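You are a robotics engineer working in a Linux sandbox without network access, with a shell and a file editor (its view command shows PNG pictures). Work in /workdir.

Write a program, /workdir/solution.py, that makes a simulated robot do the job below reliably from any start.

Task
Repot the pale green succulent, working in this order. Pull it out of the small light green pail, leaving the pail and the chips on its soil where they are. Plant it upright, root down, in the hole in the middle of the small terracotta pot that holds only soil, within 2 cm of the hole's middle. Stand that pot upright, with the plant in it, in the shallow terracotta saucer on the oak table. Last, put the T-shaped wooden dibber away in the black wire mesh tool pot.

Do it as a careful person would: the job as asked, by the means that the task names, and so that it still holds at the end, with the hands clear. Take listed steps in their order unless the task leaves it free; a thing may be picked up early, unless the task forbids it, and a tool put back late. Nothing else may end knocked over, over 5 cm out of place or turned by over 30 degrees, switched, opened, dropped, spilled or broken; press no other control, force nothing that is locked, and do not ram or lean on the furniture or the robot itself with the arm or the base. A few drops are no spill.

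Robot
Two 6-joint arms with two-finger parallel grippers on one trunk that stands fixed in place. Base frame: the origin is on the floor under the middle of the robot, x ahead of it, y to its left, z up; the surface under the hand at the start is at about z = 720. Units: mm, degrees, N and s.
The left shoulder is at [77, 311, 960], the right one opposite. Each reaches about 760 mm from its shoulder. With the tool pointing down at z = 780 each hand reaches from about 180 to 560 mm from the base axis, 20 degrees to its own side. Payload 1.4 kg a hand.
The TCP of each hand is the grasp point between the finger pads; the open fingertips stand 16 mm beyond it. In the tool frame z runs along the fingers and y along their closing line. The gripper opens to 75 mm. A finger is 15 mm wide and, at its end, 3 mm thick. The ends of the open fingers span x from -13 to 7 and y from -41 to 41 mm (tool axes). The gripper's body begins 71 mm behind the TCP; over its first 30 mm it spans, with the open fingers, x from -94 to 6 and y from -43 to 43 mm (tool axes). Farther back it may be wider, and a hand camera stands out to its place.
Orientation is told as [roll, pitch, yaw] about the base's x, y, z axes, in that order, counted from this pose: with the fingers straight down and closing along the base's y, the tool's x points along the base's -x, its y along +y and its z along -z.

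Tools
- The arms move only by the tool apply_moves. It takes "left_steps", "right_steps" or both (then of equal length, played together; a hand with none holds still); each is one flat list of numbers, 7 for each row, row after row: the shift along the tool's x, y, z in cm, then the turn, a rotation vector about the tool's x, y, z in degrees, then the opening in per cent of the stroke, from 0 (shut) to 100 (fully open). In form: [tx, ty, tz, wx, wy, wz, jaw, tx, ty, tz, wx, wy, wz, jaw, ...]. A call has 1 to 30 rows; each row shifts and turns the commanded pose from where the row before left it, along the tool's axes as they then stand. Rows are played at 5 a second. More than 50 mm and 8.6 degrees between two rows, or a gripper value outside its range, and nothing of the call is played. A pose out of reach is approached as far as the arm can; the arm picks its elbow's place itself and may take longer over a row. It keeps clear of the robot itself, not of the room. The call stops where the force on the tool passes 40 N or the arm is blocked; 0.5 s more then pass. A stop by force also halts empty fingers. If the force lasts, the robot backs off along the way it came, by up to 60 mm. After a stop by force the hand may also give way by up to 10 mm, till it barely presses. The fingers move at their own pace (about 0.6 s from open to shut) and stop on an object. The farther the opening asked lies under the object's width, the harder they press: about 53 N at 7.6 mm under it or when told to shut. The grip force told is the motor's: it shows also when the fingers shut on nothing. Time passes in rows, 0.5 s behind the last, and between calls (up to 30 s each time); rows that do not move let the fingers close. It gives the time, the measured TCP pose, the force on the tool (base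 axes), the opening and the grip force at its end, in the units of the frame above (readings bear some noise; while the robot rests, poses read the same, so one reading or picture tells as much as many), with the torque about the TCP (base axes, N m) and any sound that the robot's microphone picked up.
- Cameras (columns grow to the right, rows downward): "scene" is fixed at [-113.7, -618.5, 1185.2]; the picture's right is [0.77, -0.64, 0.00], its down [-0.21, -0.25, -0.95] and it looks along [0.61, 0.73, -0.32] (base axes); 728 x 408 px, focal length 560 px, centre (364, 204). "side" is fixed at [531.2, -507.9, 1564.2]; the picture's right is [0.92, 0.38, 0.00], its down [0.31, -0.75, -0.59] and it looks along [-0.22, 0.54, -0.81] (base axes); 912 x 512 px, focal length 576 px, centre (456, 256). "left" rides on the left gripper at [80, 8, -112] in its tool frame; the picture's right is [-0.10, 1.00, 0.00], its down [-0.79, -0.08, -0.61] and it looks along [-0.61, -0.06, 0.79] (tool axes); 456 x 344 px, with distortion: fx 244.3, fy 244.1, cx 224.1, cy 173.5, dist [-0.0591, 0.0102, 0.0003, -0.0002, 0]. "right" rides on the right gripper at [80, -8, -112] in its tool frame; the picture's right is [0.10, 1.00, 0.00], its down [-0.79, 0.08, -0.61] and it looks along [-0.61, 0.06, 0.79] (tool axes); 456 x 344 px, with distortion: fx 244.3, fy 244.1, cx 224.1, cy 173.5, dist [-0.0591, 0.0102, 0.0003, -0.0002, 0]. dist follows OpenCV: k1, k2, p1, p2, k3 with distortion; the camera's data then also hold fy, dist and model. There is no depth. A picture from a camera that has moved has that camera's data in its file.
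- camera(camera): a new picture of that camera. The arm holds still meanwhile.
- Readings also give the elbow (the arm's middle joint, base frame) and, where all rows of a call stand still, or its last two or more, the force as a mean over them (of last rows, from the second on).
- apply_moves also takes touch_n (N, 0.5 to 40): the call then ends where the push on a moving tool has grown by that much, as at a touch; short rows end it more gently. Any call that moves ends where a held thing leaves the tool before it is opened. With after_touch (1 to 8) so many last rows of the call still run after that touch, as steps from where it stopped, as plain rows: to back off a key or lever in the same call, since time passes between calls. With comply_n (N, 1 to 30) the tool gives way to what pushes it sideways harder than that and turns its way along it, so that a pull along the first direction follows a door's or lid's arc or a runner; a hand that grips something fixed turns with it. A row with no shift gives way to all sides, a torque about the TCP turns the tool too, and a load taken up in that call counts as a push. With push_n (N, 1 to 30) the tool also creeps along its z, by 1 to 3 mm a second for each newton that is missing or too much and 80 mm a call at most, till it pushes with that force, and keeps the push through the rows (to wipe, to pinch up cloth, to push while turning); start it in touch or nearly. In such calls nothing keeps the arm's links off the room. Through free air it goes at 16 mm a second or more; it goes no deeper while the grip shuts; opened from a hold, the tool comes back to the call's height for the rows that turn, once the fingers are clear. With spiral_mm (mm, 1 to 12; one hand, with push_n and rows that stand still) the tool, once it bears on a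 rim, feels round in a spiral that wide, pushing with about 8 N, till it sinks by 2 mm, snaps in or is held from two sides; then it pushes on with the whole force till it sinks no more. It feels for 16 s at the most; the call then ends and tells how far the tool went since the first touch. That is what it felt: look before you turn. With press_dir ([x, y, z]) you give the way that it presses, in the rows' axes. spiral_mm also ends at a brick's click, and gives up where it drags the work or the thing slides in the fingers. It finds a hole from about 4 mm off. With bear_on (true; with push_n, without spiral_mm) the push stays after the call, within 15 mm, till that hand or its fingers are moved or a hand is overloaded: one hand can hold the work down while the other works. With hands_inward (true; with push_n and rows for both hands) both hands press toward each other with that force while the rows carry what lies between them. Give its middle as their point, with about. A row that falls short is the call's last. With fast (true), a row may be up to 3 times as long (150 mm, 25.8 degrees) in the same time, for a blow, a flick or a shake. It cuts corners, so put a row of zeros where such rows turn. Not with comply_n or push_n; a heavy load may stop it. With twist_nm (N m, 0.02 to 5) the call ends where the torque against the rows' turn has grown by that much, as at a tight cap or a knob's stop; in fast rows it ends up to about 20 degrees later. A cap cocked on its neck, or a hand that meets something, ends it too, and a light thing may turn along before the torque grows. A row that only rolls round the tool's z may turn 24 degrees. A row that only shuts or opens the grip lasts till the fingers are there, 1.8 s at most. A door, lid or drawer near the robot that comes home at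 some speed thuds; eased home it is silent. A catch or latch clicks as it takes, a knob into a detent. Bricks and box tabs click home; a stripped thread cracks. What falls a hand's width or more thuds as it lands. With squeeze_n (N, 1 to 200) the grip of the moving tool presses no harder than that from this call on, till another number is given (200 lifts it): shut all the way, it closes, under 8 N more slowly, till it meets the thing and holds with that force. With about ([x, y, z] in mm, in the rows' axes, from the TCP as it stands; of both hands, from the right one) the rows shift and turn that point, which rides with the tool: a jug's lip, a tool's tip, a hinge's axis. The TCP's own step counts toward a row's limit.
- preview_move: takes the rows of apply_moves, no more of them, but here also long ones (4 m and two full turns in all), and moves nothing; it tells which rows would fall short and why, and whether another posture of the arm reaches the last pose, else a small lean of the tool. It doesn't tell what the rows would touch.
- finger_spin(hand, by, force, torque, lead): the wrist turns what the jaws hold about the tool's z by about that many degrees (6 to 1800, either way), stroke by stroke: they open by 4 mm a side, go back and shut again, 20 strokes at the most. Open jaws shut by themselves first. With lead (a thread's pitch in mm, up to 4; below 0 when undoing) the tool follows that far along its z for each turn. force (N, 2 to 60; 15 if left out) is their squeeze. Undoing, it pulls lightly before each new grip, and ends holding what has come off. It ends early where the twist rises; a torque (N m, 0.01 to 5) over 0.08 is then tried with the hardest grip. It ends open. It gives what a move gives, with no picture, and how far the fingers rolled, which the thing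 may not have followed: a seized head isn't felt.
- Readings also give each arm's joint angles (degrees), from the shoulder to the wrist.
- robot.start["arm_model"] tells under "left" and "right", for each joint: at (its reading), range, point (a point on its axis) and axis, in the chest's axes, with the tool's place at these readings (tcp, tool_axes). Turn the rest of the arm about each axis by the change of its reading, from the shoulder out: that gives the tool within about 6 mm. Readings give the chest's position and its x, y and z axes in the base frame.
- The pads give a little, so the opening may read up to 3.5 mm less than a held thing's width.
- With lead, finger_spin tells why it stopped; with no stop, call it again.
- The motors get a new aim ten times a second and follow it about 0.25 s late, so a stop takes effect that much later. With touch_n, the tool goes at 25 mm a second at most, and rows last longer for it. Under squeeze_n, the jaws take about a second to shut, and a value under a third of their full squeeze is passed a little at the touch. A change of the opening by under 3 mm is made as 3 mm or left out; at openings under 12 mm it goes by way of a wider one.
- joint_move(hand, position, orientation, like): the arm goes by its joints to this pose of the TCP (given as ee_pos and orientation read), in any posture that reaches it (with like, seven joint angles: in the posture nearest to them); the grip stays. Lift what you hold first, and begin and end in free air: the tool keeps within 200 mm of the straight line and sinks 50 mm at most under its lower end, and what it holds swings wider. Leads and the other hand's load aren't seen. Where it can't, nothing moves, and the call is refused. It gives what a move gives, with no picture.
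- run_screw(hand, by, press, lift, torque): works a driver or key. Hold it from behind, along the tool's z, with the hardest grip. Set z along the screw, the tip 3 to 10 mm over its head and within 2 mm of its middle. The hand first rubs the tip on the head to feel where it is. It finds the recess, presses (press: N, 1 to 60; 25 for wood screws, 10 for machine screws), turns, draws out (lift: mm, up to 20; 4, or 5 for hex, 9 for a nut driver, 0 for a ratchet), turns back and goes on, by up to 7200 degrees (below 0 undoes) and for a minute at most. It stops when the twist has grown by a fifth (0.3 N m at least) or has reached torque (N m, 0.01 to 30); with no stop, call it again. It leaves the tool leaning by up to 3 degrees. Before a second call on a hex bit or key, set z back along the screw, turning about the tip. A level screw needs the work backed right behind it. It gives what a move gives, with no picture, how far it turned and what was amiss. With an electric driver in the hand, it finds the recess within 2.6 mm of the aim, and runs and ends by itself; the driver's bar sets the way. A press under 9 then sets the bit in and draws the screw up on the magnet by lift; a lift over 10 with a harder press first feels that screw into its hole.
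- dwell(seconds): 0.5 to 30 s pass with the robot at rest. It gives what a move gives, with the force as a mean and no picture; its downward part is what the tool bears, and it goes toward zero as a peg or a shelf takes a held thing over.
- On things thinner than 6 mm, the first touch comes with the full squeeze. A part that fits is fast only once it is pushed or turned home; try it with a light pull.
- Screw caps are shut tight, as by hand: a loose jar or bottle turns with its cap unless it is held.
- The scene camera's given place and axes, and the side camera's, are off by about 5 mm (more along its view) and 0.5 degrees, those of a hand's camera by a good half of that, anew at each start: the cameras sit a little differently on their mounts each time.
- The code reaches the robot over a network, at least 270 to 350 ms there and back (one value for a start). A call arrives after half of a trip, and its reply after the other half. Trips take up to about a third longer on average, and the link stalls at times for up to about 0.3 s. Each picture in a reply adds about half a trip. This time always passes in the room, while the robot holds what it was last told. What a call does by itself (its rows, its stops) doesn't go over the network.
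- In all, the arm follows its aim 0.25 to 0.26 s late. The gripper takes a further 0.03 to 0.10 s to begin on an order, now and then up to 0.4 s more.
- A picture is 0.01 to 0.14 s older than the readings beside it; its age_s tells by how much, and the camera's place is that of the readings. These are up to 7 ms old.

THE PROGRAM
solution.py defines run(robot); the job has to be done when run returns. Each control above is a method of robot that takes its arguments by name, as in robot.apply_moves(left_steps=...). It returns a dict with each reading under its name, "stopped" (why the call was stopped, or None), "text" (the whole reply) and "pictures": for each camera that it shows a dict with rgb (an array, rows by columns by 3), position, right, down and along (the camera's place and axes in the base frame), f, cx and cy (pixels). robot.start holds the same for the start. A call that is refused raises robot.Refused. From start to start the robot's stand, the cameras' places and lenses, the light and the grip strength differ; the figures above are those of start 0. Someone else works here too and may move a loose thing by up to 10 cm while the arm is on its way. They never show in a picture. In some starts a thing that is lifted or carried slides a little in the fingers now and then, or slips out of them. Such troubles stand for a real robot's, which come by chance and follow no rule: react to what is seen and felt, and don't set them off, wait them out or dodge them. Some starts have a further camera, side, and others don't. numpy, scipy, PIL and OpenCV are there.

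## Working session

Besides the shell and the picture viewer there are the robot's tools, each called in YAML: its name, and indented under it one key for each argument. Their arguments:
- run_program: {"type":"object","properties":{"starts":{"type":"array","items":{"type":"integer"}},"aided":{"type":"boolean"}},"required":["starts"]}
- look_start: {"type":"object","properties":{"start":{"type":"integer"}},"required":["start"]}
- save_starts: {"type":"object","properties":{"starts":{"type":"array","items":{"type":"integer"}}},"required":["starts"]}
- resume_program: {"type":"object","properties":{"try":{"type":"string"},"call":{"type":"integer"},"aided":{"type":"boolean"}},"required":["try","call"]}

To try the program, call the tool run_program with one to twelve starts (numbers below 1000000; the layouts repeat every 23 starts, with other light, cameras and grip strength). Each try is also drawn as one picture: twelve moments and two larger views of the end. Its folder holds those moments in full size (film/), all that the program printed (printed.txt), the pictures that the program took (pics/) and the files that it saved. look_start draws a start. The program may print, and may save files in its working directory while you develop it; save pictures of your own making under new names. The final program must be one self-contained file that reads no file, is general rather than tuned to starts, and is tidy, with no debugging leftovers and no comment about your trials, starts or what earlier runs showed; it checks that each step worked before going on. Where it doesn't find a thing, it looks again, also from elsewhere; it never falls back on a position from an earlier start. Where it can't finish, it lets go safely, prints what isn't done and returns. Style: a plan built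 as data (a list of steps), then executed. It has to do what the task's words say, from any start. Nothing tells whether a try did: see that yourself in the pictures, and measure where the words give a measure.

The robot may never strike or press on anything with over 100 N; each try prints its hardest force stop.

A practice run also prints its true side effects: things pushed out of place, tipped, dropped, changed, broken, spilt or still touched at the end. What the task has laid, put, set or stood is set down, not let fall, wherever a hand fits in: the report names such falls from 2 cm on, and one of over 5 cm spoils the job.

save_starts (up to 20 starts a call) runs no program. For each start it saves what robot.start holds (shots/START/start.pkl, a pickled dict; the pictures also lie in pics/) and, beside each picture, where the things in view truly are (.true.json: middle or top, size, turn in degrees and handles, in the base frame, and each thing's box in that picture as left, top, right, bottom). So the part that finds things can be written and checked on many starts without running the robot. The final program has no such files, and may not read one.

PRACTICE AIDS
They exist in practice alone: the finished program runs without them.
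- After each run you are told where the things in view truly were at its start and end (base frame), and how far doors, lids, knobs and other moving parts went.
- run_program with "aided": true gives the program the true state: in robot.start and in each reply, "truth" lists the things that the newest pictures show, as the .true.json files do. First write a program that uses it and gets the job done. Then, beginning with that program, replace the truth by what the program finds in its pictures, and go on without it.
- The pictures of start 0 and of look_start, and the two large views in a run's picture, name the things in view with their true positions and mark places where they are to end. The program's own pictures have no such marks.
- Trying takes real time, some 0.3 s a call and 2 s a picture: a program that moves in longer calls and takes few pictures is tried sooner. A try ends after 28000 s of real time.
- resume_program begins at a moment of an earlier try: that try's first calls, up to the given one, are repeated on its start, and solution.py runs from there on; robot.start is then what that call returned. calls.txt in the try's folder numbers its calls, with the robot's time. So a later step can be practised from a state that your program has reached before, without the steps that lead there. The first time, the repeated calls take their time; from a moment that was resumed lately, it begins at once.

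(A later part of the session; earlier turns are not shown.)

```bash
cd /workdir; cat > summ.py <<'E'
import pickle, json, glob, numpy as np
for s in range(40):
    d=pickle.load(open(f'shots/{s}/start.pkl','rb'))
    T={}
    for f in glob.glob(f'shots/{s}/pics/*.true.json'):
        for t in json.load(open(f))['things']: T[t['name']]=t
    print(s, list(d['pictures']), 'L',d['left_ee_pos'],'R',d['right_ee_pos'], 'scene',d['pictures']['scene']['position'], d['chest position'])
    if s<24:
      for n,t in T.items(): print('    ',n,t.get('centre',t.get('top')),t['size'],t['yaw'],t.get('foot_top_z'))
E
python3 summ.py
```

```text
0 ['scene', 'right', 'left', 'side'] L [260.8, 469.2, 1007.1] R [259.5, -86.8, 1009.7] scene [-113.7 -618.5 1185.2] [0.1, -0.1, 960.0]
     green pail [550.0, 200.0, 752.0] [76.0, 76.0, 64.0] -90.0 [720.0, 784.0]
     pale green succulent [547.0, 200.0, 773.0] [50.0, 50.0, 49.0] -90.0 [748.0, 797.0]
     planting hole in the small terracotta pot [400.0, 0.0, 749.0] [10.0, 10.0] -90.0 None
     small terracotta pot [400.0, 0.0, 753.0] [72.0, 72.0, 66.0] -90.0 [720.0, 786.0]
     plant saucer [340.0, -160.0, 734.0] [150.0, 150.0, 28.0] -90.0 [720.0, 748.0]
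     wooden dibber [480.0, -127.0, 726.0] [139.0, 44.0, 14.0] -90.0 [717.0, 734.0]
     wire mesh tool pot [570.0, -200.0, 769.0] [80.0, 80.0, 98.0] -90.0 [720.0, 818.0]
     white planted pot [527.0, 108.0, 784.0] [115.0, 121.0, 128.0] -90.0 [720.0, 848.0]
     round terracotta planter [623.0, 17.0, 795.0] [157.0, 147.0, 150.0] -90.0 [720.0, 870.0]
1 ['scene', 'right', 'left', 'side'] L [274.6, 441.9, 1007.0] R [303.1, -146.8, 1012.4] scene [ 263.4  968.  1069.6] [0.1, -0.0, 960.1]
     green pail [500.0, 150.0, 752.0] [76.0, 76.0, 64.0] -90.0 [720.0, 784.0]
     pale green succulent [497.0, 149.0, 773.0] [50.0, 50.0, 49.0] -90.0 [748.0, 797.0]
     planting hole in the small terracotta pot [350.0, -50.0, 749.0] [10.0, 10.0] -90.0 None
     small terracotta pot [350.0, -50.0, 753.0] [72.0, 72.0, 66.0] -90.0 [720.0, 786.0]
     plant saucer [290.0, -210.0, 734.0] [150.0, 150.0, 28.0] -90.0 [720.0, 748.0]
     wooden dibber [430.0, -177.0, 726.0] [139.0, 44.0, 14.0] -90.0 [717.0, 734.0]
     wire mesh tool pot [520.0, -250.0, 769.0] [80.0, 80.0, 98.0] -90.0 [720.0, 818.0]
     white planted pot [477.0, 58.0, 784.0] [115.0, 121.0, 128.0] -90.0 [720.0, 848.0]
     round terracotta planter [573.0, -33.0, 795.0] [157.0, 147.0, 150.0] -90.0 [720.0, 870.0]
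     dry leaf [589.0, -160.0, 722.0] [28.0, 11.0, 5.0] -54.0 [716.0, 729.0]
     coir tuft [515.0, 174.0, 771.0] [12.0, 10.0, 5.0] 173.0 [768.0, 773.0]
     leaf brush [445.0, -410.0, 725.0] [225.0, 9.0, 10.0] -87.0 [720.0, 730.0]
     pebble [584.0, 199.0, 800.0] [17.0, 9.0, 5.0] -168.0 [797.0, 803.0]
2 ['scene', 'right', 'left', 'side'] L [256.8, 465.7, 1006.9] R [258.6, -90.1, 1009.6] scene [ 589.9 -679.6 1252.9] [0.0, -0.1, 960.0]
     green pail [500.0, 200.0, 752.0] [76.0, 76.0, 64.0] -90.0 [720.0, 784.0]
     pale green succulent [497.0, 199.0, 773.0] [50.0, 50.0, 49.0] -90.0 [748.0, 797.0]
     planting hole in the small terracotta pot [350.0, 0.0, 749.0] [10.0, 10.0] -90.0 None
     small terracotta pot [350.0, 0.0, 753.0] [72.0, 72.0, 66.0] -90.0 [720.0, 786.0]
     plant saucer [290.0, -160.0, 734.0] [150.0, 150.0, 28.0] -90.0 [720.0, 748.0]
     wooden dibber [430.0, -127.0, 726.0] [139.0, 44.0, 14.0] -90.0 [717.0, 734.0]
     wire mesh tool pot [520.0, -200.0, 769.0] [80.0, 80.0, 98.0] -90.0 [720.0, 818.0]
     white planted pot [477.0, 108.0, 784.0] [115.0, 121.0, 128.0] -90.0 [720.0, 848.0]
     round terracotta planter [574.0, 17.0, 795.0] [157.0, 147.0, 150.0] -90.0 [720.0, 870.0]
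     coir tuft [515.0, 224.0, 771.0] [12.0, 10.0, 5.0] 173.0 [768.0, 773.0]
     lime succulent [639.0, 617.0, 893.0] [53.0, 49.0, 50.0] -90.0 [868.0, 918.0]
     dry leaf [589.0, -110.0, 722.0] [28.0, 11.0, 5.0] -54.0 [716.0, 729.0]
     leaf brush [445.0, -360.0, 725.0] [225.0, 9.0, 10.0] -87.0 [720.0, 730.0]
     black glazed pot [640.0, 620.0, 866.0] [72.0, 72.0, 66.0] -90.0 [833.0, 899.0]
     pebble [584.0, 249.0, 800.0] [17.0, 9.0, 5.0] -168.0 [797.0, 803.0]
3 ['scene', 'right', 'left', 'side'] L [258.7, 467.9, 1008.1] R [253.4, -99.0, 1009.4] scene [ 471.3  991.  1133.9] [0.1, -0.1, 960.0]
     green pail [550.0, 200.0, 752.0] [76.0, 76.0, 64.0] -90.0 [720.0, 784.0]
     pale green succulent [547.0, 200.0, 773.0] [50.0, 50.0, 49.0] -90.0 [748.0, 797.0]
     planting hole in the small terracotta pot [400.0, 0.0, 749.0] [10.0, 10.0] -90.0 None
     small terracotta pot [400.0, 0.0, 753.0] [72.0, 72.0, 66.0] -90.0 [720.0, 786.0]
     plant saucer [340.0, -160.0, 734.0] [150.0, 150.0, 28.0] -90.0 [720.0, 748.0]
     wooden dibber [480.0, -127.0, 726.0] [139.0, 44.0, 14.0] -90.0 [717.0, 734.0]
     wire mesh tool pot [570.0, -200.0, 769.0] [80.0, 80.0, 98.0] -90.0 [720.0, 818.0]
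     white planted pot [527.0, 108.0, 784.0] [115.0, 121.0, 128.0] -90.0 [720.0, 848.0]
4 ['scene', 'right', 'left', 'side'] L [277.4, 446.1, 1008.1] R [294.4, -153.4, 1009.5] scene [ 344.8  954.6 1162.1] [-0.1, 0.1, 960.1]
     green pail [500.0, 150.0, 752.0] [76.0, 76.0, 64.0] -90.0 [720.0, 784.0]
     pale green succulent [497.0, 149.0, 773.0] [50.0, 50.0, 49.0] -90.0 [748.0, 797.0]
     planting hole in the small terracotta pot [350.0, -50.0, 749.0] [10.0, 10.0] -90.0 None
     small terracotta pot [350.0, -50.0, 753.0] [72.0, 72.0, 66.0] -90.0 [720.0, 786.0]
     plant saucer [290.0, -210.0, 734.0] [150.0, 150.0, 28.0] -90.0 [720.0, 748.0]
     wooden dibber [430.0, -177.0, 726.0] [139.0, 44.0, 14.0] -90.0 [717.0, 734.0]
     wire mesh tool pot [520.0, -250.0, 769.0] [80.0, 80.0, 98.0] -90.0 [720.0, 818.0]
     white planted pot [477.0, 58.0, 784.0] [115.0, 121.0, 128.0] -90.0 [720.0, 848.0]
     round terracotta planter [573.0, -33.0, 795.0] [157.0, 147.0, 150.0] -90.0 [720.0, 870.0]
     lime succulent [639.0, 567.0, 893.0] [53.0, 49.0, 50.0] -90.0 [868.0, 918.0]
     black glazed pot [640.0, 570.0, 866.0] [72.0, 72.0, 66.0] -90.0 [833.0, 899.0]
     dry leaf [589.0, -160.0, 722.0] [28.0, 11.0, 5.0] -54.0 [716.0, 729.0]
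     leaf brush [445.0, -410.0, 725.0] [225.0, 9.0, 10.0] -87.0 [720.0, 730.0]
5 ['scene', 'right', 'left', 'side'] L [260.4, 470.0, 1008.6] R [259.6, -86.7, 1009.6] scene [ -30.8  924.3 1146.7] [-0.1, -0.1, 960.0]
     green pail [500.0, 200.0, 752.0] [76.0, 76.0, 64.0] -90.0 [720.0, 784.0]
     pale green succulent [497.0, 200.0, 773.0] [50.0, 50.0, 49.0] -90.0 [748.0, 797.0]
     planting hole in the small terracotta pot [350.0, 0.0, 749.0] [10.0, 10.0] -90.0 None
     small terracotta pot [350.0, 0.0, 753.0] [72.0, 72.0, 66.0] -90.0 [720.0, 786.0]
     plant saucer [290.0, -160.0, 734.0] [150.0, 150.0, 28.0] -90.0 [720.0, 748.0]
     wooden dibber [430.0, -127.0, 726.0] [139.0, 44.0, 14.0] -90.0 [717.0, 734.0]
     wire mesh tool pot [520.0, -200.0, 769.0] [80.0, 80.0, 98.0] -90.0 [720.0, 818.0]
     white planted pot [477.0, 108.0, 784.0] [115.0, 121.0, 128.0] -90.0 [720.0, 848.0]
     round terracotta planter [573.0, 17.0, 795.0] [157.0, 147.0, 150.0] -90.0 [720.0, 870.0]
     lime succulent [639.0, 618.0, 893.0] [53.0, 49.0, 50.0] -90.0 [868.0, 918.0]
     coir tuft [515.0, 224.0, 771.0] [12.0, 10.0, 5.0] 173.0 [768.0, 773.0]
     black glazed pot [640.0, 620.0, 866.0] [72.0, 72.0, 66.0] -90.0 [833.0, 899.0]
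     dry leaf [589.0, -110.0, 722.0] [28.0, 11.0, 5.0] -54.0 [716.0, 729.0]
     leaf brush [445.0, -360.0, 725.0] [225.0, 9.0, 10.0] -87.0 [720.0, 730.0]
6 ['scene', 'right', 'left', 'side'] L [258.0, 465.7, 1028.7] R [257.8, -90.9, 1009.2] scene [ 372.1  996.1 1124.4] [-0.1, 0.1, 960.0]
     green pail [550.0, 200.0, 752.0] [76.0, 76.0, 64.0] -90.0 [720.0, 784.0]
     pale green succulent [547.0, 200.0, 773.0] [50.0, 50.0, 49.0] -90.0 [748.0, 797.0]
     planting hole in the small terracotta pot [400.0, 0.0, 749.0] [10.0, 10.0] -90.0 None
     small terracotta pot [400.0, 0.0, 753.0] [72.0, 72.0, 66.0] -90.0 [720.0, 786.0]
     plant saucer [340.0, -160.0, 734.0] [150.0, 150.0, 28.0] -90.0 [720.0, 748.0]
     wooden dibber [480.0, -127.0, 726.0] [139.0, 44.0, 14.0] -90.0 [717.0, 734.0]
     wire mesh tool pot [570.0, -200.0, 769.0] [80.0, 80.0, 98.0] -90.0 [720.0, 818.0]
     white planted pot [527.0, 108.0, 784.0] [115.0, 121.0, 128.0] -90.0 [720.0, 848.0]
     round terracotta planter [623.0, 17.0, 795.0] [157.0, 147.0, 150.0] -90.0 [720.0, 870.0]
7 ['scene', 'right', 'left', 'side'] L [276.8, 443.0, 1007.1] R [290.9, -160.9, 1008.5] scene [ 163.2  954.8 1114.7] [-0.0, 0.0, 959.9]
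     green pail [500.0, 150.0, 752.0] [76.0, 76.0, 64.0] -90.0 [720.0, 784.0]
     pale green succulent [497.0, 149.0, 773.0] [50.0, 50.0, 49.0] -90.0 [748.0, 797.0]
     planting hole in the small terracotta pot [350.0, -50.0, 749.0] [10.0, 10.0] -90.0 None
     small terracotta pot [350.0, -50.0, 753.0] [72.0, 72.0, 66.0] -90.0 [720.0, 786.0]
     plant saucer [290.0, -210.0, 734.0] [150.0, 150.0, 28.0] -90.0 [720.0, 748.0]
     wooden dibber [430.0, -177.0, 726.0] [139.0, 44.0, 14.0] -90.0 [717.0, 734.0]
     wire mesh tool pot [520.0, -250.0, 769.0] [80.0, 80.0, 98.0] -90.0 [720.0, 818.0]
     white planted pot [477.0, 58.0, 784.0] [115.0, 121.0, 128.0] -90.0 [720.0, 848.0]
     round terracotta planter [573.0, -33.0, 795.0] [157.0, 147.0, 150.0] -90.0 [720.0, 870.0]
     dry leaf [589.0, -160.0, 722.0] [28.0, 11.0, 5.0] -54.0 [716.0, 729.0]
     leaf brush [445.0, -410.0, 725.0] [225.0, 9.0, 10.0] -87.0 [720.0, 730.0]
     coir tuft [515.0, 174.0, 771.0] [12.0, 10.0, 5.0] 173.0 [768.0, 773.0]
     pebble [584.0, 199.0, 800.0] [17.0, 9.0, 5.0] -168.0 [797.0, 803.0]
     bare-root green succulent [496.0, -449.0, 727.0] [38.0, 40.0, 45.0] -85.0 [693.0, 761.0]
8 ['scene', 'right', 'left', 'side'] L [254.3, 464.0, 1031.9] R [260.9, -81.3, 1009.2] scene [ 156.9 1283.8 1354.1] [0.0, -0.0, 959.9]
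     green pail [500.0, 200.0, 752.0] [76.0, 76.0, 64.0] -90.0 [720.0, 784.0]
     pale green succulent [497.0, 200.0, 773.0] [50.0, 50.0, 49.0] -90.0 [748.0, 797.0]
     planting hole in the small terracotta pot [350.0, 0.0, 749.0] [10.0, 10.0] -90.0 None
     small terracotta pot [350.0, 0.0, 753.0] [72.0, 72.0, 66.0] -90.0 [720.0, 786.0]
     plant saucer [290.0, -160.0, 734.0] [150.0, 150.0, 28.0] -90.0 [720.0, 748.0]
     wooden dibber [430.0, -127.0, 726.0] [139.0, 44.0, 14.0] -90.0 [717.0, 734.0]
     wire mesh tool pot [520.0, -200.0, 769.0] [80.0, 80.0, 98.0] -90.0 [720.0, 818.0]
     white planted pot [477.0, 108.0, 784.0] [115.0, 121.0, 128.0] -90.0 [720.0, 848.0]
     round terracotta planter [573.0, 17.0, 795.0] [157.0, 147.0, 150.0] -90.0 [720.0, 870.0]
     lime succulent [639.0, 618.0, 893.0] [53.0, 49.0, 50.0] -90.0 [868.0, 918.0]
     dry leaf [589.0, -110.0, 722.0] [28.0, 11.0, 5.0] -54.0 [716.0, 729.0]
     leaf brush [445.0, -360.0, 725.0] [225.0, 9.0, 10.0] -87.0 [720.0, 730.0]
     black glazed pot [640.0, 620.0, 866.0] [72.0, 72.0, 66.0] -90.0 [833.0, 899.0]
9 ['scene', 'right', 'left', 'side'] L [256.8, 465.0, 1007.6] R [261.0, -77.2, 1010.3] scene [ 333.   996.1 1095.3] [-0.2, -0.1, 960.1]
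     green pail [550.0, 200.0, 752.0] [76.0, 76.0, 64.0] -90.0 [720.0, 784.0]
     pale green succulent [547.0, 199.0, 773.0] [50.0, 50.0, 49.0] -90.0 [748.0, 797.0]
     planting hole in the small terracotta pot [400.0, 0.0, 749.0] [10.0, 10.0] -90.0 None
     small terracotta pot [400.0, 0.0, 753.0] [72.0, 72.0, 66.0] -90.0 [720.0, 786.0]
     plant saucer [340.0, -160.0, 734.0] [150.0, 150.0, 28.0] -90.0 [720.0, 748.0]
     wooden dibber [480.0, -127.0, 726.0] [139.0, 44.0, 14.0] -90.0 [717.0, 734.0]
     wire mesh tool pot [570.0, -200.0, 769.0] [80.0, 80.0, 98.0] -90.0 [720.0, 818.0]
     white planted pot [527.0, 108.0, 784.0] [115.0, 121.0, 128.0] -90.0 [720.0, 848.0]
     round terracotta planter [624.0, 17.0, 795.0] [157.0, 147.0, 150.0] -90.0 [720.0, 870.0]
10 ['scene', 'right', 'left', 'side'] L [276.4, 442.9, 1007.8] R [276.3, -187.0, 1033.4] scene [ 805.1  769.3 1251.2] [0.1, 0.0, 960.1]
     green pail [500.0, 150.0, 752.0] [76.0, 76.0, 64.0] -90.0 [720.0, 784.0]
     pale green succulent [497.0, 149.0, 773.0] [50.0, 50.0, 49.0] -90.0 [748.0, 797.0]
     planting hole in the small terracotta pot [350.0, -50.0, 749.0] [10.0, 10.0] -90.0 None
     small terracotta pot [350.0, -50.0, 753.0] [72.0, 72.0, 66.0] -90.0 [720.0, 786.0]
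     plant saucer [290.0, -210.0, 734.0] [150.0, 150.0, 28.0] -90.0 [720.0, 748.0]
     wooden dibber [430.0, -177.0, 726.0] [139.0, 44.0, 14.0] -90.0 [717.0, 734.0]
     wire mesh tool pot [520.0, -250.0, 769.0] [80.0, 80.0, 98.0] -90.0 [720.0, 818.0]
     lime succulent [639.0, 567.0, 893.0] [53.0, 49.0, 50.0] -90.0 [868.0, 918.0]
     black glazed pot [640.0, 570.0, 866.0] [72.0, 72.0, 66.0] -90.0 [833.0, 899.0]
     leaf brush [445.0, -410.0, 725.0] [225.0, 9.0, 10.0] -87.0 [720.0, 730.0]
     white planted pot [477.0, 58.0, 784.0] [115.0, 121.0, 128.0] -90.0 [720.0, 848.0]
     round terracotta planter [573.0, -33.0, 795.0] [157.0, 147.0, 150.0] -90.0 [720.0, 870.0]
     pebble [584.0, 199.0, 800.0] [17.0, 9.0, 5.0] -168.0 [797.0, 803.0]
     dry leaf [589.0, -160.0, 722.0] [28.0, 11.0, 5.0] -54.0 [716.0, 729.0]
11 ['scene', 'right', 'left', 'side'] L [257.0, 465.7, 1006.2] R [306.1, -135.3, 1009.8] scene [ 397.6  989.5 1127.9] [0.1, 0.0, 960.1]
     green pail [500.0, 200.0, 752.0] [76.0, 76.0, 64.0] -90.0 [720.0, 784.0]
     pale green succulent [497.0, 199.0, 773.0] [50.0, 50.0, 49.0] -90.0 [748.0, 797.0]
     planting hole in the small terracotta pot [350.0, 0.0, 749.0] [10.0, 10.0] -90.0 None
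     small terracotta pot [350.0, 0.0, 753.0] [72.0, 72.0, 66.0] -90.0 [720.0, 786.0]
     plant saucer [290.0, -160.0, 734.0] [150.0, 150.0, 28.0] -90.0 [720.0, 748.0]
     wooden dibber [430.0, -127.0, 726.0] [139.0, 44.0, 14.0] -90.0 [717.0, 734.0]
     wire mesh tool pot [520.0, -200.0, 769.0] [80.0, 80.0, 98.0] -90.0 [720.0, 818.0]
     round terracotta planter [574.0, 17.0, 795.0] [157.0, 147.0, 150.0] -90.0 [720.0, 870.0]
     leaf brush [445.0, -360.0, 725.0] [225.0, 9.0, 10.0] -87.0 [720.0, 730.0]
     white planted pot [477.0, 108.0, 784.0] [115.0, 121.0, 128.0] -90.0 [720.0, 848.0]
     dry leaf [589.0, -110.0, 722.0] [28.0, 11.0, 5.0] -54.0 [716.0, 729.0]
     bare-root green succulent [496.0, -399.0, 727.0] [38.0, 40.0, 45.0] -85.0 [693.0, 761.0]
     coir tuft [515.0, 224.0, 771.0] [12.0, 10.0, 5.0] 173.0 [768.0, 773.0]
     lime succulent [639.0, 617.0, 893.0] [53.0, 49.0, 50.0] -90.0 [868.0, 918.0]
     pebble [551.0, 230.0, 801.0] [10.0, 9.0, 6.0] -119.0 [797.0, 804.0]
     black glazed pot [640.0, 620.0, 866.0] [72.0, 72.0, 66.0] -90.0 [833.0, 899.0]
12 ['scene', 'right', 'left', 'side'] L [275.6, 441.9, 1005.7] R [302.0, -150.4, 1012.6] scene [ 422.4  961.7 1105.8] [0.1, -0.1, 959.9]
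     green pail [500.0, 150.0, 752.0] [76.0, 76.0, 64.0] -90.0 [720.0, 784.0]
     pale green succulent [497.0, 149.0, 773.0] [50.0, 50.0, 49.0] -90.0 [748.0, 797.0]
     planting hole in the small terracotta pot [350.0, -50.0, 749.0] [10.0, 10.0] -90.0 None
     small terracotta pot [350.0, -50.0, 753.0] [72.0, 72.0, 66.0] -90.0 [720.0, 786.0]
     plant saucer [290.0, -210.0, 734.0] [150.0, 150.0, 28.0] -90.0 [720.0, 748.0]
     wooden dibber [430.0, -177.0, 726.0] [139.0, 44.0, 14.0] -90.0 [717.0, 734.0]
     wire mesh tool pot [520.0, -250.0, 769.0] [80.0, 80.0, 98.0] -90.0 [720.0, 818.0]
     white planted pot [477.0, 58.0, 784.0] [115.0, 121.0, 128.0] -90.0 [720.0, 848.0]
     round terracotta planter [573.0, -33.0, 795.0] [157.0, 147.0, 150.0] -90.0 [720.0, 870.0]
< truncated lines 171-194 >
...    wooden dibber [430.0, -177.0, 726.0] [139.0, 44.0, 14.0] -90.0 [717.0, 734.0]
     wire mesh tool pot [520.0, -250.0, 769.0] [80.0, 80.0, 98.0] -90.0 [720.0, 818.0]
     white planted pot [477.0, 58.0, 784.0] [115.0, 121.0, 128.0] -90.0 [720.0, 848.0]
     round terracotta planter [573.0, -33.0, 795.0] [157.0, 147.0, 150.0] -90.0 [720.0, 870.0]
     lime succulent [639.0, 567.0, 893.0] [53.0, 49.0, 50.0] -90.0 [868.0, 918.0]
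     dry leaf [589.0, -160.0, 722.0] [28.0, 11.0, 5.0] -54.0 [716.0, 729.0]
     black glazed pot [640.0, 570.0, 866.0] [72.0, 72.0, 66.0] -90.0 [833.0, 899.0]
     pebble [551.0, 180.0, 801.0] [10.0, 9.0, 6.0] -119.0 [797.0, 804.0]
     leaf brush [445.0, -410.0, 725.0] [225.0, 9.0, 10.0] -87.0 [720.0, 730.0]
     red-edged succulent [586.0, 153.0, 809.0] [85.0, 80.0, 70.0] -90.0 [773.0, 844.0]
15 ['scene', 'right', 'left', 'side'] L [256.8, 465.8, 1006.8] R [253.8, -100.6, 1008.7] scene [ 501.6  963.7 1118.5] [0.0, 0.1, 959.9]
     green pail [500.0, 200.0, 752.0] [76.0, 76.0, 64.0] -90.0 [720.0, 784.0]
     pale green succulent [497.0, 199.0, 773.0] [50.0, 50.0, 49.0] -90.0 [748.0, 797.0]
     planting hole in the small terracotta pot [350.0, 0.0, 749.0] [10.0, 10.0] -90.0 None
     small terracotta pot [350.0, 0.0, 753.0] [72.0, 72.0, 66.0] -90.0 [720.0, 786.0]
     plant saucer [290.0, -160.0, 734.0] [150.0, 150.0, 28.0] -90.0 [720.0, 748.0]
     wooden dibber [430.0, -127.0, 726.0] [139.0, 44.0, 14.0] -90.0 [717.0, 734.0]
     wire mesh tool pot [520.0, -200.0, 769.0] [80.0, 80.0, 98.0] -90.0 [720.0, 818.0]
     white planted pot [477.0, 108.0, 784.0] [115.0, 121.0, 128.0] -90.0 [720.0, 848.0]
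     round terracotta planter [574.0, 17.0, 795.0] [157.0, 147.0, 150.0] -90.0 [720.0, 870.0]
     coir tuft [515.0, 224.0, 771.0] [12.0, 10.0, 5.0] 173.0 [768.0, 773.0]
     lime succulent [639.0, 617.0, 893.0] [53.0, 49.0, 50.0] -90.0 [868.0, 918.0]
     black glazed pot [640.0, 620.0, 866.0] [72.0, 72.0, 66.0] -90.0 [833.0, 899.0]
     dry leaf [589.0, -110.0, 722.0] [28.0, 11.0, 5.0] -54.0 [716.0, 729.0]
     leaf brush [445.0, -360.0, 725.0] [225.0, 9.0, 10.0] -87.0 [720.0, 730.0]
16 ['scene', 'right', 'left', 'side'] L [275.0, 442.1, 1005.4] R [282.8, -175.0, 1008.5] scene [ 714.5 -701.9 1168.5] [-0.1, 0.1, 959.9]
     green pail [500.0, 150.0, 752.0] [76.0, 76.0, 64.0] -90.0 [720.0, 784.0]
     pale green succulent [497.0, 149.0, 773.0] [50.0, 50.0, 49.0] -90.0 [748.0, 797.0]
     planting hole in the small terracotta pot [350.0, -50.0, 749.0] [10.0, 10.0] -90.0 None
     small terracotta pot [350.0, -50.0, 753.0] [72.0, 72.0, 66.0] -90.0 [720.0, 786.0]
     plant saucer [290.0, -210.0, 734.0] [150.0, 150.0, 28.0] -90.0 [720.0, 748.0]
     wooden dibber [430.0, -177.0, 726.0] [139.0, 44.0, 14.0] -90.0 [717.0, 734.0]
     wire mesh tool pot [520.0, -250.0, 769.0] [80.0, 80.0, 98.0] -90.0 [720.0, 818.0]
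     white planted pot [477.0, 58.0, 784.0] [115.0, 121.0, 128.0] -90.0 [720.0, 848.0]
     lime succulent [639.0, 567.0, 893.0] [53.0, 49.0, 50.0] -90.0 [868.0, 918.0]
     round terracotta planter [573.0, -33.0, 795.0] [157.0, 147.0, 150.0] -90.0 [720.0, 870.0]
     leaf brush [445.0, -410.0, 725.0] [225.0, 9.0, 10.0] -87.0 [720.0, 730.0]
     black glazed pot [640.0, 570.0, 866.0] [72.0, 72.0, 66.0] -90.0 [833.0, 899.0]
     dry leaf [589.0, -160.0, 722.0] [28.0, 11.0, 5.0] -54.0 [716.0, 729.0]
     bare-root green succulent [496.0, -449.0, 727.0] [38.0, 40.0, 45.0] -85.0 [693.0, 761.0]
17 ['scene', 'right', 'left', 'side'] L [259.0, 468.5, 1008.7] R [298.1, -147.3, 1009.6] scene [ 532.4 1241.1 1431. ] [-0.2, -0.1, 960.0]
     green pail [500.0, 200.0, 752.0] [76.0, 76.0, 64.0] -90.0 [720.0, 784.0]
     pale green succulent [497.0, 199.0, 773.0] [50.0, 50.0, 49.0] -90.0 [748.0, 797.0]
     planting hole in the small terracotta pot [350.0, 0.0, 749.0] [10.0, 10.0] -90.0 None
     small terracotta pot [350.0, 0.0, 753.0] [72.0, 72.0, 66.0] -90.0 [720.0, 786.0]
     plant saucer [290.0, -160.0, 734.0] [150.0, 150.0, 28.0] -90.0 [720.0, 748.0]
     wooden dibber [430.0, -127.0, 726.0] [139.0, 44.0, 14.0] -90.0 [717.0, 734.0]
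     wire mesh tool pot [520.0, -200.0, 769.0] [80.0, 80.0, 98.0] -90.0 [720.0, 818.0]
     leaf brush [445.0, -360.0, 725.0] [225.0, 9.0, 10.0] -87.0 [720.0, 730.0]
     round terracotta planter [574.0, 17.0, 795.0] [157.0, 147.0, 150.0] -90.0 [720.0, 870.0]
     white planted pot [477.0, 108.0, 784.0] [115.0, 121.0, 128.0] -90.0 [720.0, 848.0]
     dry leaf [589.0, -110.0, 722.0] [28.0, 11.0, 5.0] -54.0 [716.0, 729.0]
     bare-root green succulent [496.0, -399.0, 727.0] [38.0, 40.0, 45.0] -85.0 [693.0, 761.0]
     lime succulent [639.0, 617.0, 893.0] [53.0, 49.0, 50.0] -90.0 [868.0, 918.0]
     coir tuft [515.0, 224.0, 771.0] [12.0, 10.0, 5.0] 173.0 [768.0, 773.0]
     pebble [551.0, 230.0, 801.0] [10.0, 9.0, 6.0] -119.0 [797.0, 804.0]
     black glazed pot [640.0, 620.0, 866.0] [72.0, 72.0, 66.0] -90.0 [833.0, 899.0]
18 ['scene', 'right', 'left', 'side'] L [278.9, 445.5, 1008.3] R [284.5, -172.5, 1008.8] scene [ 605.6 1254.7 1271.2] [-0.0, -0.1, 960.1]
     green pail [500.0, 150.0, 752.0] [76.0, 76.0, 64.0] -90.0 [720.0, 784.0]
     pale green succulent [497.0, 149.0, 773.0] [50.0, 50.0, 49.0] -90.0 [748.0, 797.0]
     planting hole in the small terracotta pot [350.0, -50.0, 749.0] [10.0, 10.0] -90.0 None
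     small terracotta pot [350.0, -50.0, 753.0] [72.0, 72.0, 66.0] -90.0 [720.0, 786.0]
     plant saucer [290.0, -210.0, 734.0] [150.0, 150.0, 28.0] -90.0 [720.0, 748.0]
     wooden dibber [430.0, -177.0, 726.0] [139.0, 44.0, 14.0] -90.0 [717.0, 734.0]
     wire mesh tool pot [520.0, -250.0, 769.0] [80.0, 80.0, 98.0] -90.0 [720.0, 818.0]
     lime succulent [639.0, 567.0, 893.0] [53.0, 49.0, 50.0] -90.0 [868.0, 918.0]
     white planted pot [477.0, 58.0, 784.0] [115.0, 121.0, 128.0] -90.0 [720.0, 848.0]
     round terracotta planter [573.0, -33.0, 795.0] [157.0, 147.0, 150.0] -90.0 [720.0, 870.0]
     black glazed pot [640.0, 570.0, 866.0] [72.0, 72.0, 66.0] -90.0 [833.0, 899.0]
     leaf brush [445.0, -410.0, 725.0] [225.0, 9.0, 10.0] -87.0 [720.0, 730.0]
     dry leaf [589.0, -160.0, 722.0] [28.0, 11.0, 5.0] -54.0 [716.0, 729.0]
     coir tuft [515.0, 174.0, 771.0] [12.0, 10.0, 5.0] 173.0 [768.0, 773.0]
     pebble [584.0, 199.0, 800.0] [17.0, 9.0, 5.0] -168.0 [797.0, 803.0]
19 ['scene', 'right', 'left', 'side'] L [257.1, 466.1, 1006.3] R [304.7, -133.3, 1009.6] scene [ 513.5  960.9 1157.5] [0.1, -0.0, 960.1]
     green pail [500.0, 200.0, 752.0] [76.0, 76.0, 64.0] -90.0 [720.0, 784.0]
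     pale green succulent [497.0, 199.0, 773.0] [50.0, 50.0, 49.0] -90.0 [748.0, 797.0]
     planting hole in the small terracotta pot [350.0, 0.0, 749.0] [10.0, 10.0] -90.0 None
     small terracotta pot [350.0, 0.0, 753.0] [72.0, 72.0, 66.0] -90.0 [720.0, 786.0]
     plant saucer [290.0, -160.0, 734.0] [150.0, 150.0, 28.0] -90.0 [720.0, 748.0]
     wooden dibber [430.0, -127.0, 726.0] [139.0, 44.0, 14.0] -90.0 [717.0, 734.0]
     wire mesh tool pot [520.0, -200.0, 769.0] [80.0, 80.0, 98.0] -90.0 [720.0, 818.0]
     round terracotta planter [574.0, 17.0, 795.0] [157.0, 147.0, 150.0] -90.0 [720.0, 870.0]
     white planted pot [477.0, 108.0, 784.0] [115.0, 121.0, 128.0] -90.0 [720.0, 848.0]
     leaf brush [445.0, -360.0, 725.0] [225.0, 9.0, 10.0] -87.0 [720.0, 730.0]
     dry leaf [589.0, -110.0, 722.0] [28.0, 11.0, 5.0] -54.0 [716.0, 729.0]
     lime succulent [639.0, 617.0, 893.0] [53.0, 49.0, 50.0] -90.0 [868.0, 918.0]
     bare-root green succulent [496.0, -399.0, 727.0] [38.0, 40.0, 45.0] -85.0 [693.0, 761.0]
     black glazed pot [640.0, 620.0, 866.0] [72.0, 72.0, 66.0] -90.0 [833.0, 899.0]
20 ['scene', 'right', 'left', 'side'] L [260.0, 468.4, 1009.4] R [302.8, -138.6, 1009.5] scene [ 176.8 1311.8 1268.2] [-0.2, -0.0, 960.1]
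     green pail [500.0, 200.0, 752.0] [76.0, 76.0, 64.0] -90.0 [720.0, 784.0]
     pale green succulent [497.0, 199.0, 773.0] [50.0, 50.0, 49.0] -90.0 [748.0, 797.0]
     planting hole in the small terracotta pot [350.0, 0.0, 749.0] [10.0, 10.0] -90.0 None
     small terracotta pot [350.0, 0.0, 753.0] [72.0, 72.0, 66.0] -90.0 [720.0, 786.0]
     plant saucer [290.0, -160.0, 734.0] [150.0, 150.0, 28.0] -90.0 [720.0, 748.0]
     wooden dibber [430.0, -127.0, 726.0] [139.0, 44.0, 14.0] -90.0 [717.0, 734.0]
     wire mesh tool pot [520.0, -200.0, 769.0] [80.0, 80.0, 98.0] -90.0 [720.0, 818.0]
     round terracotta planter [574.0, 17.0, 795.0] [157.0, 147.0, 150.0] -90.0 [720.0, 870.0]
     leaf brush [445.0, -360.0, 725.0] [225.0, 9.0, 10.0] -87.0 [720.0, 730.0]
     white planted pot [477.0, 108.0, 784.0] [115.0, 121.0, 128.0] -90.0 [720.0, 848.0]
     dry leaf [589.0, -110.0, 722.0] [28.0, 11.0, 5.0] -54.0 [716.0, 729.0]
     lime succulent [639.0, 617.0, 893.0] [53.0, 49.0, 50.0] -90.0 [868.0, 918.0]
     bare-root green succulent [496.0, -399.0, 727.0] [38.0, 40.0, 45.0] -85.0 [693.0, 761.0]
     black glazed pot [640.0, 620.0, 866.0] [72.0, 72.0, 66.0] -90.0 [833.0, 899.0]
21 ['scene', 'right', 'left', 'side'] L [259.2, 469.7, 1006.7] R [259.0, -89.6, 1009.7] scene [-159.4 1213.4 1321.4] [-0.0, 0.0, 960.0]
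     green pail [500.0, 200.0, 752.0] [76.0, 76.0, 64.0] -90.0 [720.0, 784.0]
     pale green succulent [497.0, 200.0, 773.0] [50.0, 50.0, 49.0] -90.0 [748.0, 797.0]
     planting hole in the small terracotta pot [350.0, 0.0, 749.0] [10.0, 10.0] -90.0 None
     small terracotta pot [350.0, 0.0, 753.0] [72.0, 72.0, 66.0] -90.0 [720.0, 786.0]
     plant saucer [290.0, -160.0, 734.0] [150.0, 150.0, 28.0] -90.0 [720.0, 748.0]
     wooden dibber [430.0, -127.0, 726.0] [139.0, 44.0, 14.0] -90.0 [717.0, 734.0]
     wire mesh tool pot [520.0, -200.0, 769.0] [80.0, 80.0, 98.0] -90.0 [720.0, 818.0]
     white planted pot [477.0, 108.0, 784.0] [115.0, 121.0, 128.0] -90.0 [720.0, 848.0]
     round terracotta planter [573.0, 17.0, 795.0] [157.0, 147.0, 150.0] -90.0 [720.0, 870.0]
     lime succulent [639.0, 618.0, 893.0] [53.0, 49.0, 50.0] -90.0 [868.0, 918.0]
     coir tuft [515.0, 224.0, 771.0] [12.0, 10.0, 5.0] 173.0 [768.0, 773.0]
     dry leaf [589.0, -110.0, 722.0] [28.0, 11.0, 5.0] -54.0 [716.0, 729.0]
     leaf brush [445.0, -360.0, 725.0] [225.0, 9.0, 10.0] -87.0 [720.0, 730.0]
     black glazed pot [640.0, 620.0, 866.0] [72.0, 72.0, 66.0] -90.0 [833.0, 899.0]
22 ['scene', 'right', 'left', 'side'] L [258.5, 468.0, 1007.7] R [305.1, -136.4, 1009.5] scene [-151.6 1212.3 1318.1] [-0.1, -0.1, 959.9]
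     green pail [500.0, 200.0, 752.0] [76.0, 76.0, 64.0] -90.0 [720.0, 784.0]
     pale green succulent [497.0, 199.0, 773.0] [50.0, 50.0, 49.0] -90.0 [748.0, 797.0]
     planting hole in the small terracotta pot [350.0, 0.0, 749.0] [10.0, 10.0] -90.0 None
     small terracotta pot [350.0, 0.0, 753.0] [72.0, 72.0, 66.0] -90.0 [720.0, 786.0]
     plant saucer [290.0, -160.0, 734.0] [150.0, 150.0, 28.0] -90.0 [720.0, 748.0]
     wooden dibber [430.0, -127.0, 726.0] [139.0, 44.0, 14.0] -90.0 [717.0, 734.0]
     wire mesh tool pot [520.0, -200.0, 769.0] [80.0, 80.0, 98.0] -90.0 [720.0, 818.0]
     round terracotta planter [574.0, 17.0, 795.0] [157.0, 147.0, 150.0] -90.0 [720.0, 870.0]
     white planted pot [477.0, 108.0, 784.0] [115.0, 121.0, 128.0] -90.0 [720.0, 848.0]
     leaf brush [445.0, -360.0, 725.0] [225.0, 9.0, 10.0] -87.0 [720.0, 730.0]
     dry leaf [589.0, -110.0, 722.0] [28.0, 11.0, 5.0] -54.0 [716.0, 729.0]
     bare-root green succulent [496.0, -399.0, 727.0] [38.0, 40.0, 45.0] -85.0 [693.0, 761.0]
     lime succulent [639.0, 617.0, 893.0] [53.0, 49.0, 50.0] -90.0 [868.0, 918.0]
     black glazed pot [640.0, 620.0, 866.0] [72.0, 72.0, 66.0] -90.0 [833.0, 899.0]
23 ['scene', 'right', 'left', 'side'] L [261.2, 469.5, 1007.3] R [301.1, -151.5, 1012.5] scene [ 286.3  979.5 1164.8] [0.1, -0.1, 959.8]
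     green pail [550.0, 200.0, 752.0] [76.0, 76.0, 64.0] -90.0 [720.0, 784.0]
     pale green succulent [547.0, 199.0, 773.0] [50.0, 50.0, 49.0] -90.0 [748.0, 797.0]
     planting hole in the small terracotta pot [400.0, 0.0, 749.0] [10.0, 10.0] -90.0 None
     small terracotta pot [400.0, 0.0, 753.0] [72.0, 72.0, 66.0] -90.0 [720.0, 786.0]
     plant saucer [340.0, -160.0, 734.0] [150.0, 150.0, 28.0] -90.0 [720.0, 748.0]
     wooden dibber [480.0, -127.0, 726.0] [139.0, 44.0, 14.0] -90.0 [717.0, 734.0]
     wire mesh tool pot [570.0, -200.0, 769.0] [80.0, 80.0, 98.0] -90.0 [720.0, 818.0]
     leaf brush [495.0, -360.0, 725.0] [225.0, 9.0, 10.0] -87.0 [720.0, 730.0]
     white planted pot [527.0, 108.0, 784.0] [115.0, 121.0, 128.0] -90.0 [720.0, 848.0]
     round terracotta planter [624.0, 17.0, 795.0] [157.0, 147.0, 150.0] -90.0 [720.0, 870.0]
     bare-root green succulent [546.0, -399.0, 727.0] [38.0, 40.0, 45.0] -85.0 [693.0, 761.0]
     dry leaf [639.0, -110.0, 722.0] [28.0, 11.0, 5.0] -54.0 [716.0, 729.0]
24 ['scene', 'right', 'left', 'side'] L [275.5, 442.6, 1007.1] R [300.0, -143.1, 1008.6] scene [ 610.5 1237.3 1293.6] [0.1, -0.1, 960.1]
25 ['scene', 'right', 'left', 'side'] L [256.6, 465.4, 1006.3] R [254.1, -98.7, 1009.9] scene [ 646.1 -653.8 1260. ] [-0.0, 0.0, 960.1]
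26 ['scene', 'right', 'left', 'side'] L [257.0, 465.2, 1005.9] R [254.9, -95.2, 1009.2] scene [ 472.  1284.  1373.1] [-0.0, -0.0, 960.0]
27 ['scene', 'right', 'left', 'side'] L [277.1, 444.2, 1007.7] R [289.4, -162.5, 1009.5] scene [-197.5 1536.3 1540.1] [-0.1, 0.1, 960.1]
28 ['scene', 'right', 'left', 'side'] L [259.7, 469.5, 1008.1] R [259.6, -81.4, 1009.9] scene [ 319.8  995.8 1113.5] [0.0, 0.1, 960.1]
29 ['scene', 'right', 'left', 'side'] L [260.7, 468.4, 1008.6] R [258.7, -86.6, 1009.2] scene [ 298.4 1333.6 1225.6] [0.1, -0.0, 960.1]
30 ['scene', 'right', 'left', 'side'] L [278.2, 445.5, 1008.8] R [306.3, -133.4, 1009.0] scene [ -46.3  866.8 1221.8] [-0.0, 0.0, 960.0]
31 ['scene', 'right', 'left', 'side'] L [259.5, 468.4, 1007.9] R [256.9, -93.8, 1009.1] scene [ -72.   869.4 1264.6] [-0.1, 0.0, 959.9]
32 ['scene', 'right', 'left', 'side'] L [256.5, 465.2, 1006.4] R [262.5, -78.7, 1010.1] scene [ 308.   993.7 1104.3] [-0.2, -0.1, 960.1]
33 ['scene', 'right', 'left', 'side'] L [276.3, 442.6, 1008.2] R [277.9, -185.2, 1009.4] scene [ 355.4  970.7 1111.3] [0.1, -0.1, 960.1]
34 ['scene', 'right', 'left', 'side'] L [259.4, 469.3, 1007.3] R [263.1, -76.0, 1009.8] scene [ 569.2 1285.3 1296.2] [0.1, -0.0, 960.0]
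35 ['scene', 'right', 'left', 'side'] L [276.9, 443.1, 1005.8] R [285.7, -171.8, 1009.3] scene [  56.3  916.5 1188.3] [-0.1, 0.1, 960.2]
36 ['scene', 'right', 'left', 'side'] L [258.7, 468.1, 1007.6] R [258.8, -87.3, 1009.3] scene [ 242.6 1325.3 1228.8] [-0.2, -0.1, 959.9]
37 ['scene', 'right', 'left', 'side'] L [276.1, 443.0, 1007.6] R [282.9, -177.3, 1009.3] scene [ 208.7  964.  1107.3] [0.0, -0.0, 959.9]
38 ['scene', 'right', 'left', 'side'] L [260.1, 470.1, 1008.3] R [258.6, -84.7, 1009.2] scene [ 599.7 1664.  1401.8] [0.1, 0.0, 960.0]
39 ['scene', 'right', 'left', 'side'] L [274.8, 442.2, 1005.7] R [282.5, -175.7, 1008.3] scene [  52.5  931.8 1090.6] [0.0, -0.1, 959.9]
```

```bash
cd /workdir; mkdir -p tmp; cat > mont.py <<'E'
import sys, cv2, numpy as np
def mont(files, out, cols, scale=1.0):
    ims=[cv2.imread(f) if isinstance(f,str) else f for f in files]
    ims=[cv2.resize(i,None,fx=scale,fy=scale,interpolation=cv2.INTER_CUBIC if scale>1 else cv2.INTER_AREA) for i in ims]
    h=max(i.shape[0] for i in ims); w=max(i.shape[1] for i in ims)
    rows=(len(ims)+cols-1)//cols
    M=np.zeros((rows*h,cols*w,3),np.uint8)
    for k,i in enumerate(ims): M[k//cols*h:k//cols*h+i.shape[0], k%cols*w:k%cols*w+i.shape[1]]=i
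    cv2.imwrite(out,M)
if __name__=='__main__':
    mont(sys.argv[4:], sys.argv[1], int(sys.argv[2]), float(sys.argv[3]))
E
python3 mont.py tmp/m1.png 3 0.85 shots/{1,2,3,4,5,8,10,16,27}/pics/000_scene.png
python3 mont.py tmp/m2.png 3 0.7 shots/{1,2,3,4,5,8,10,16,27}/pics/000_side.png
python3 mont.py tmp/m3.png 4 1 shots/{0,1,2,3,4,5,8,10,11,16,27,30}/pics/000_right.png
```

```text
(no output)
```

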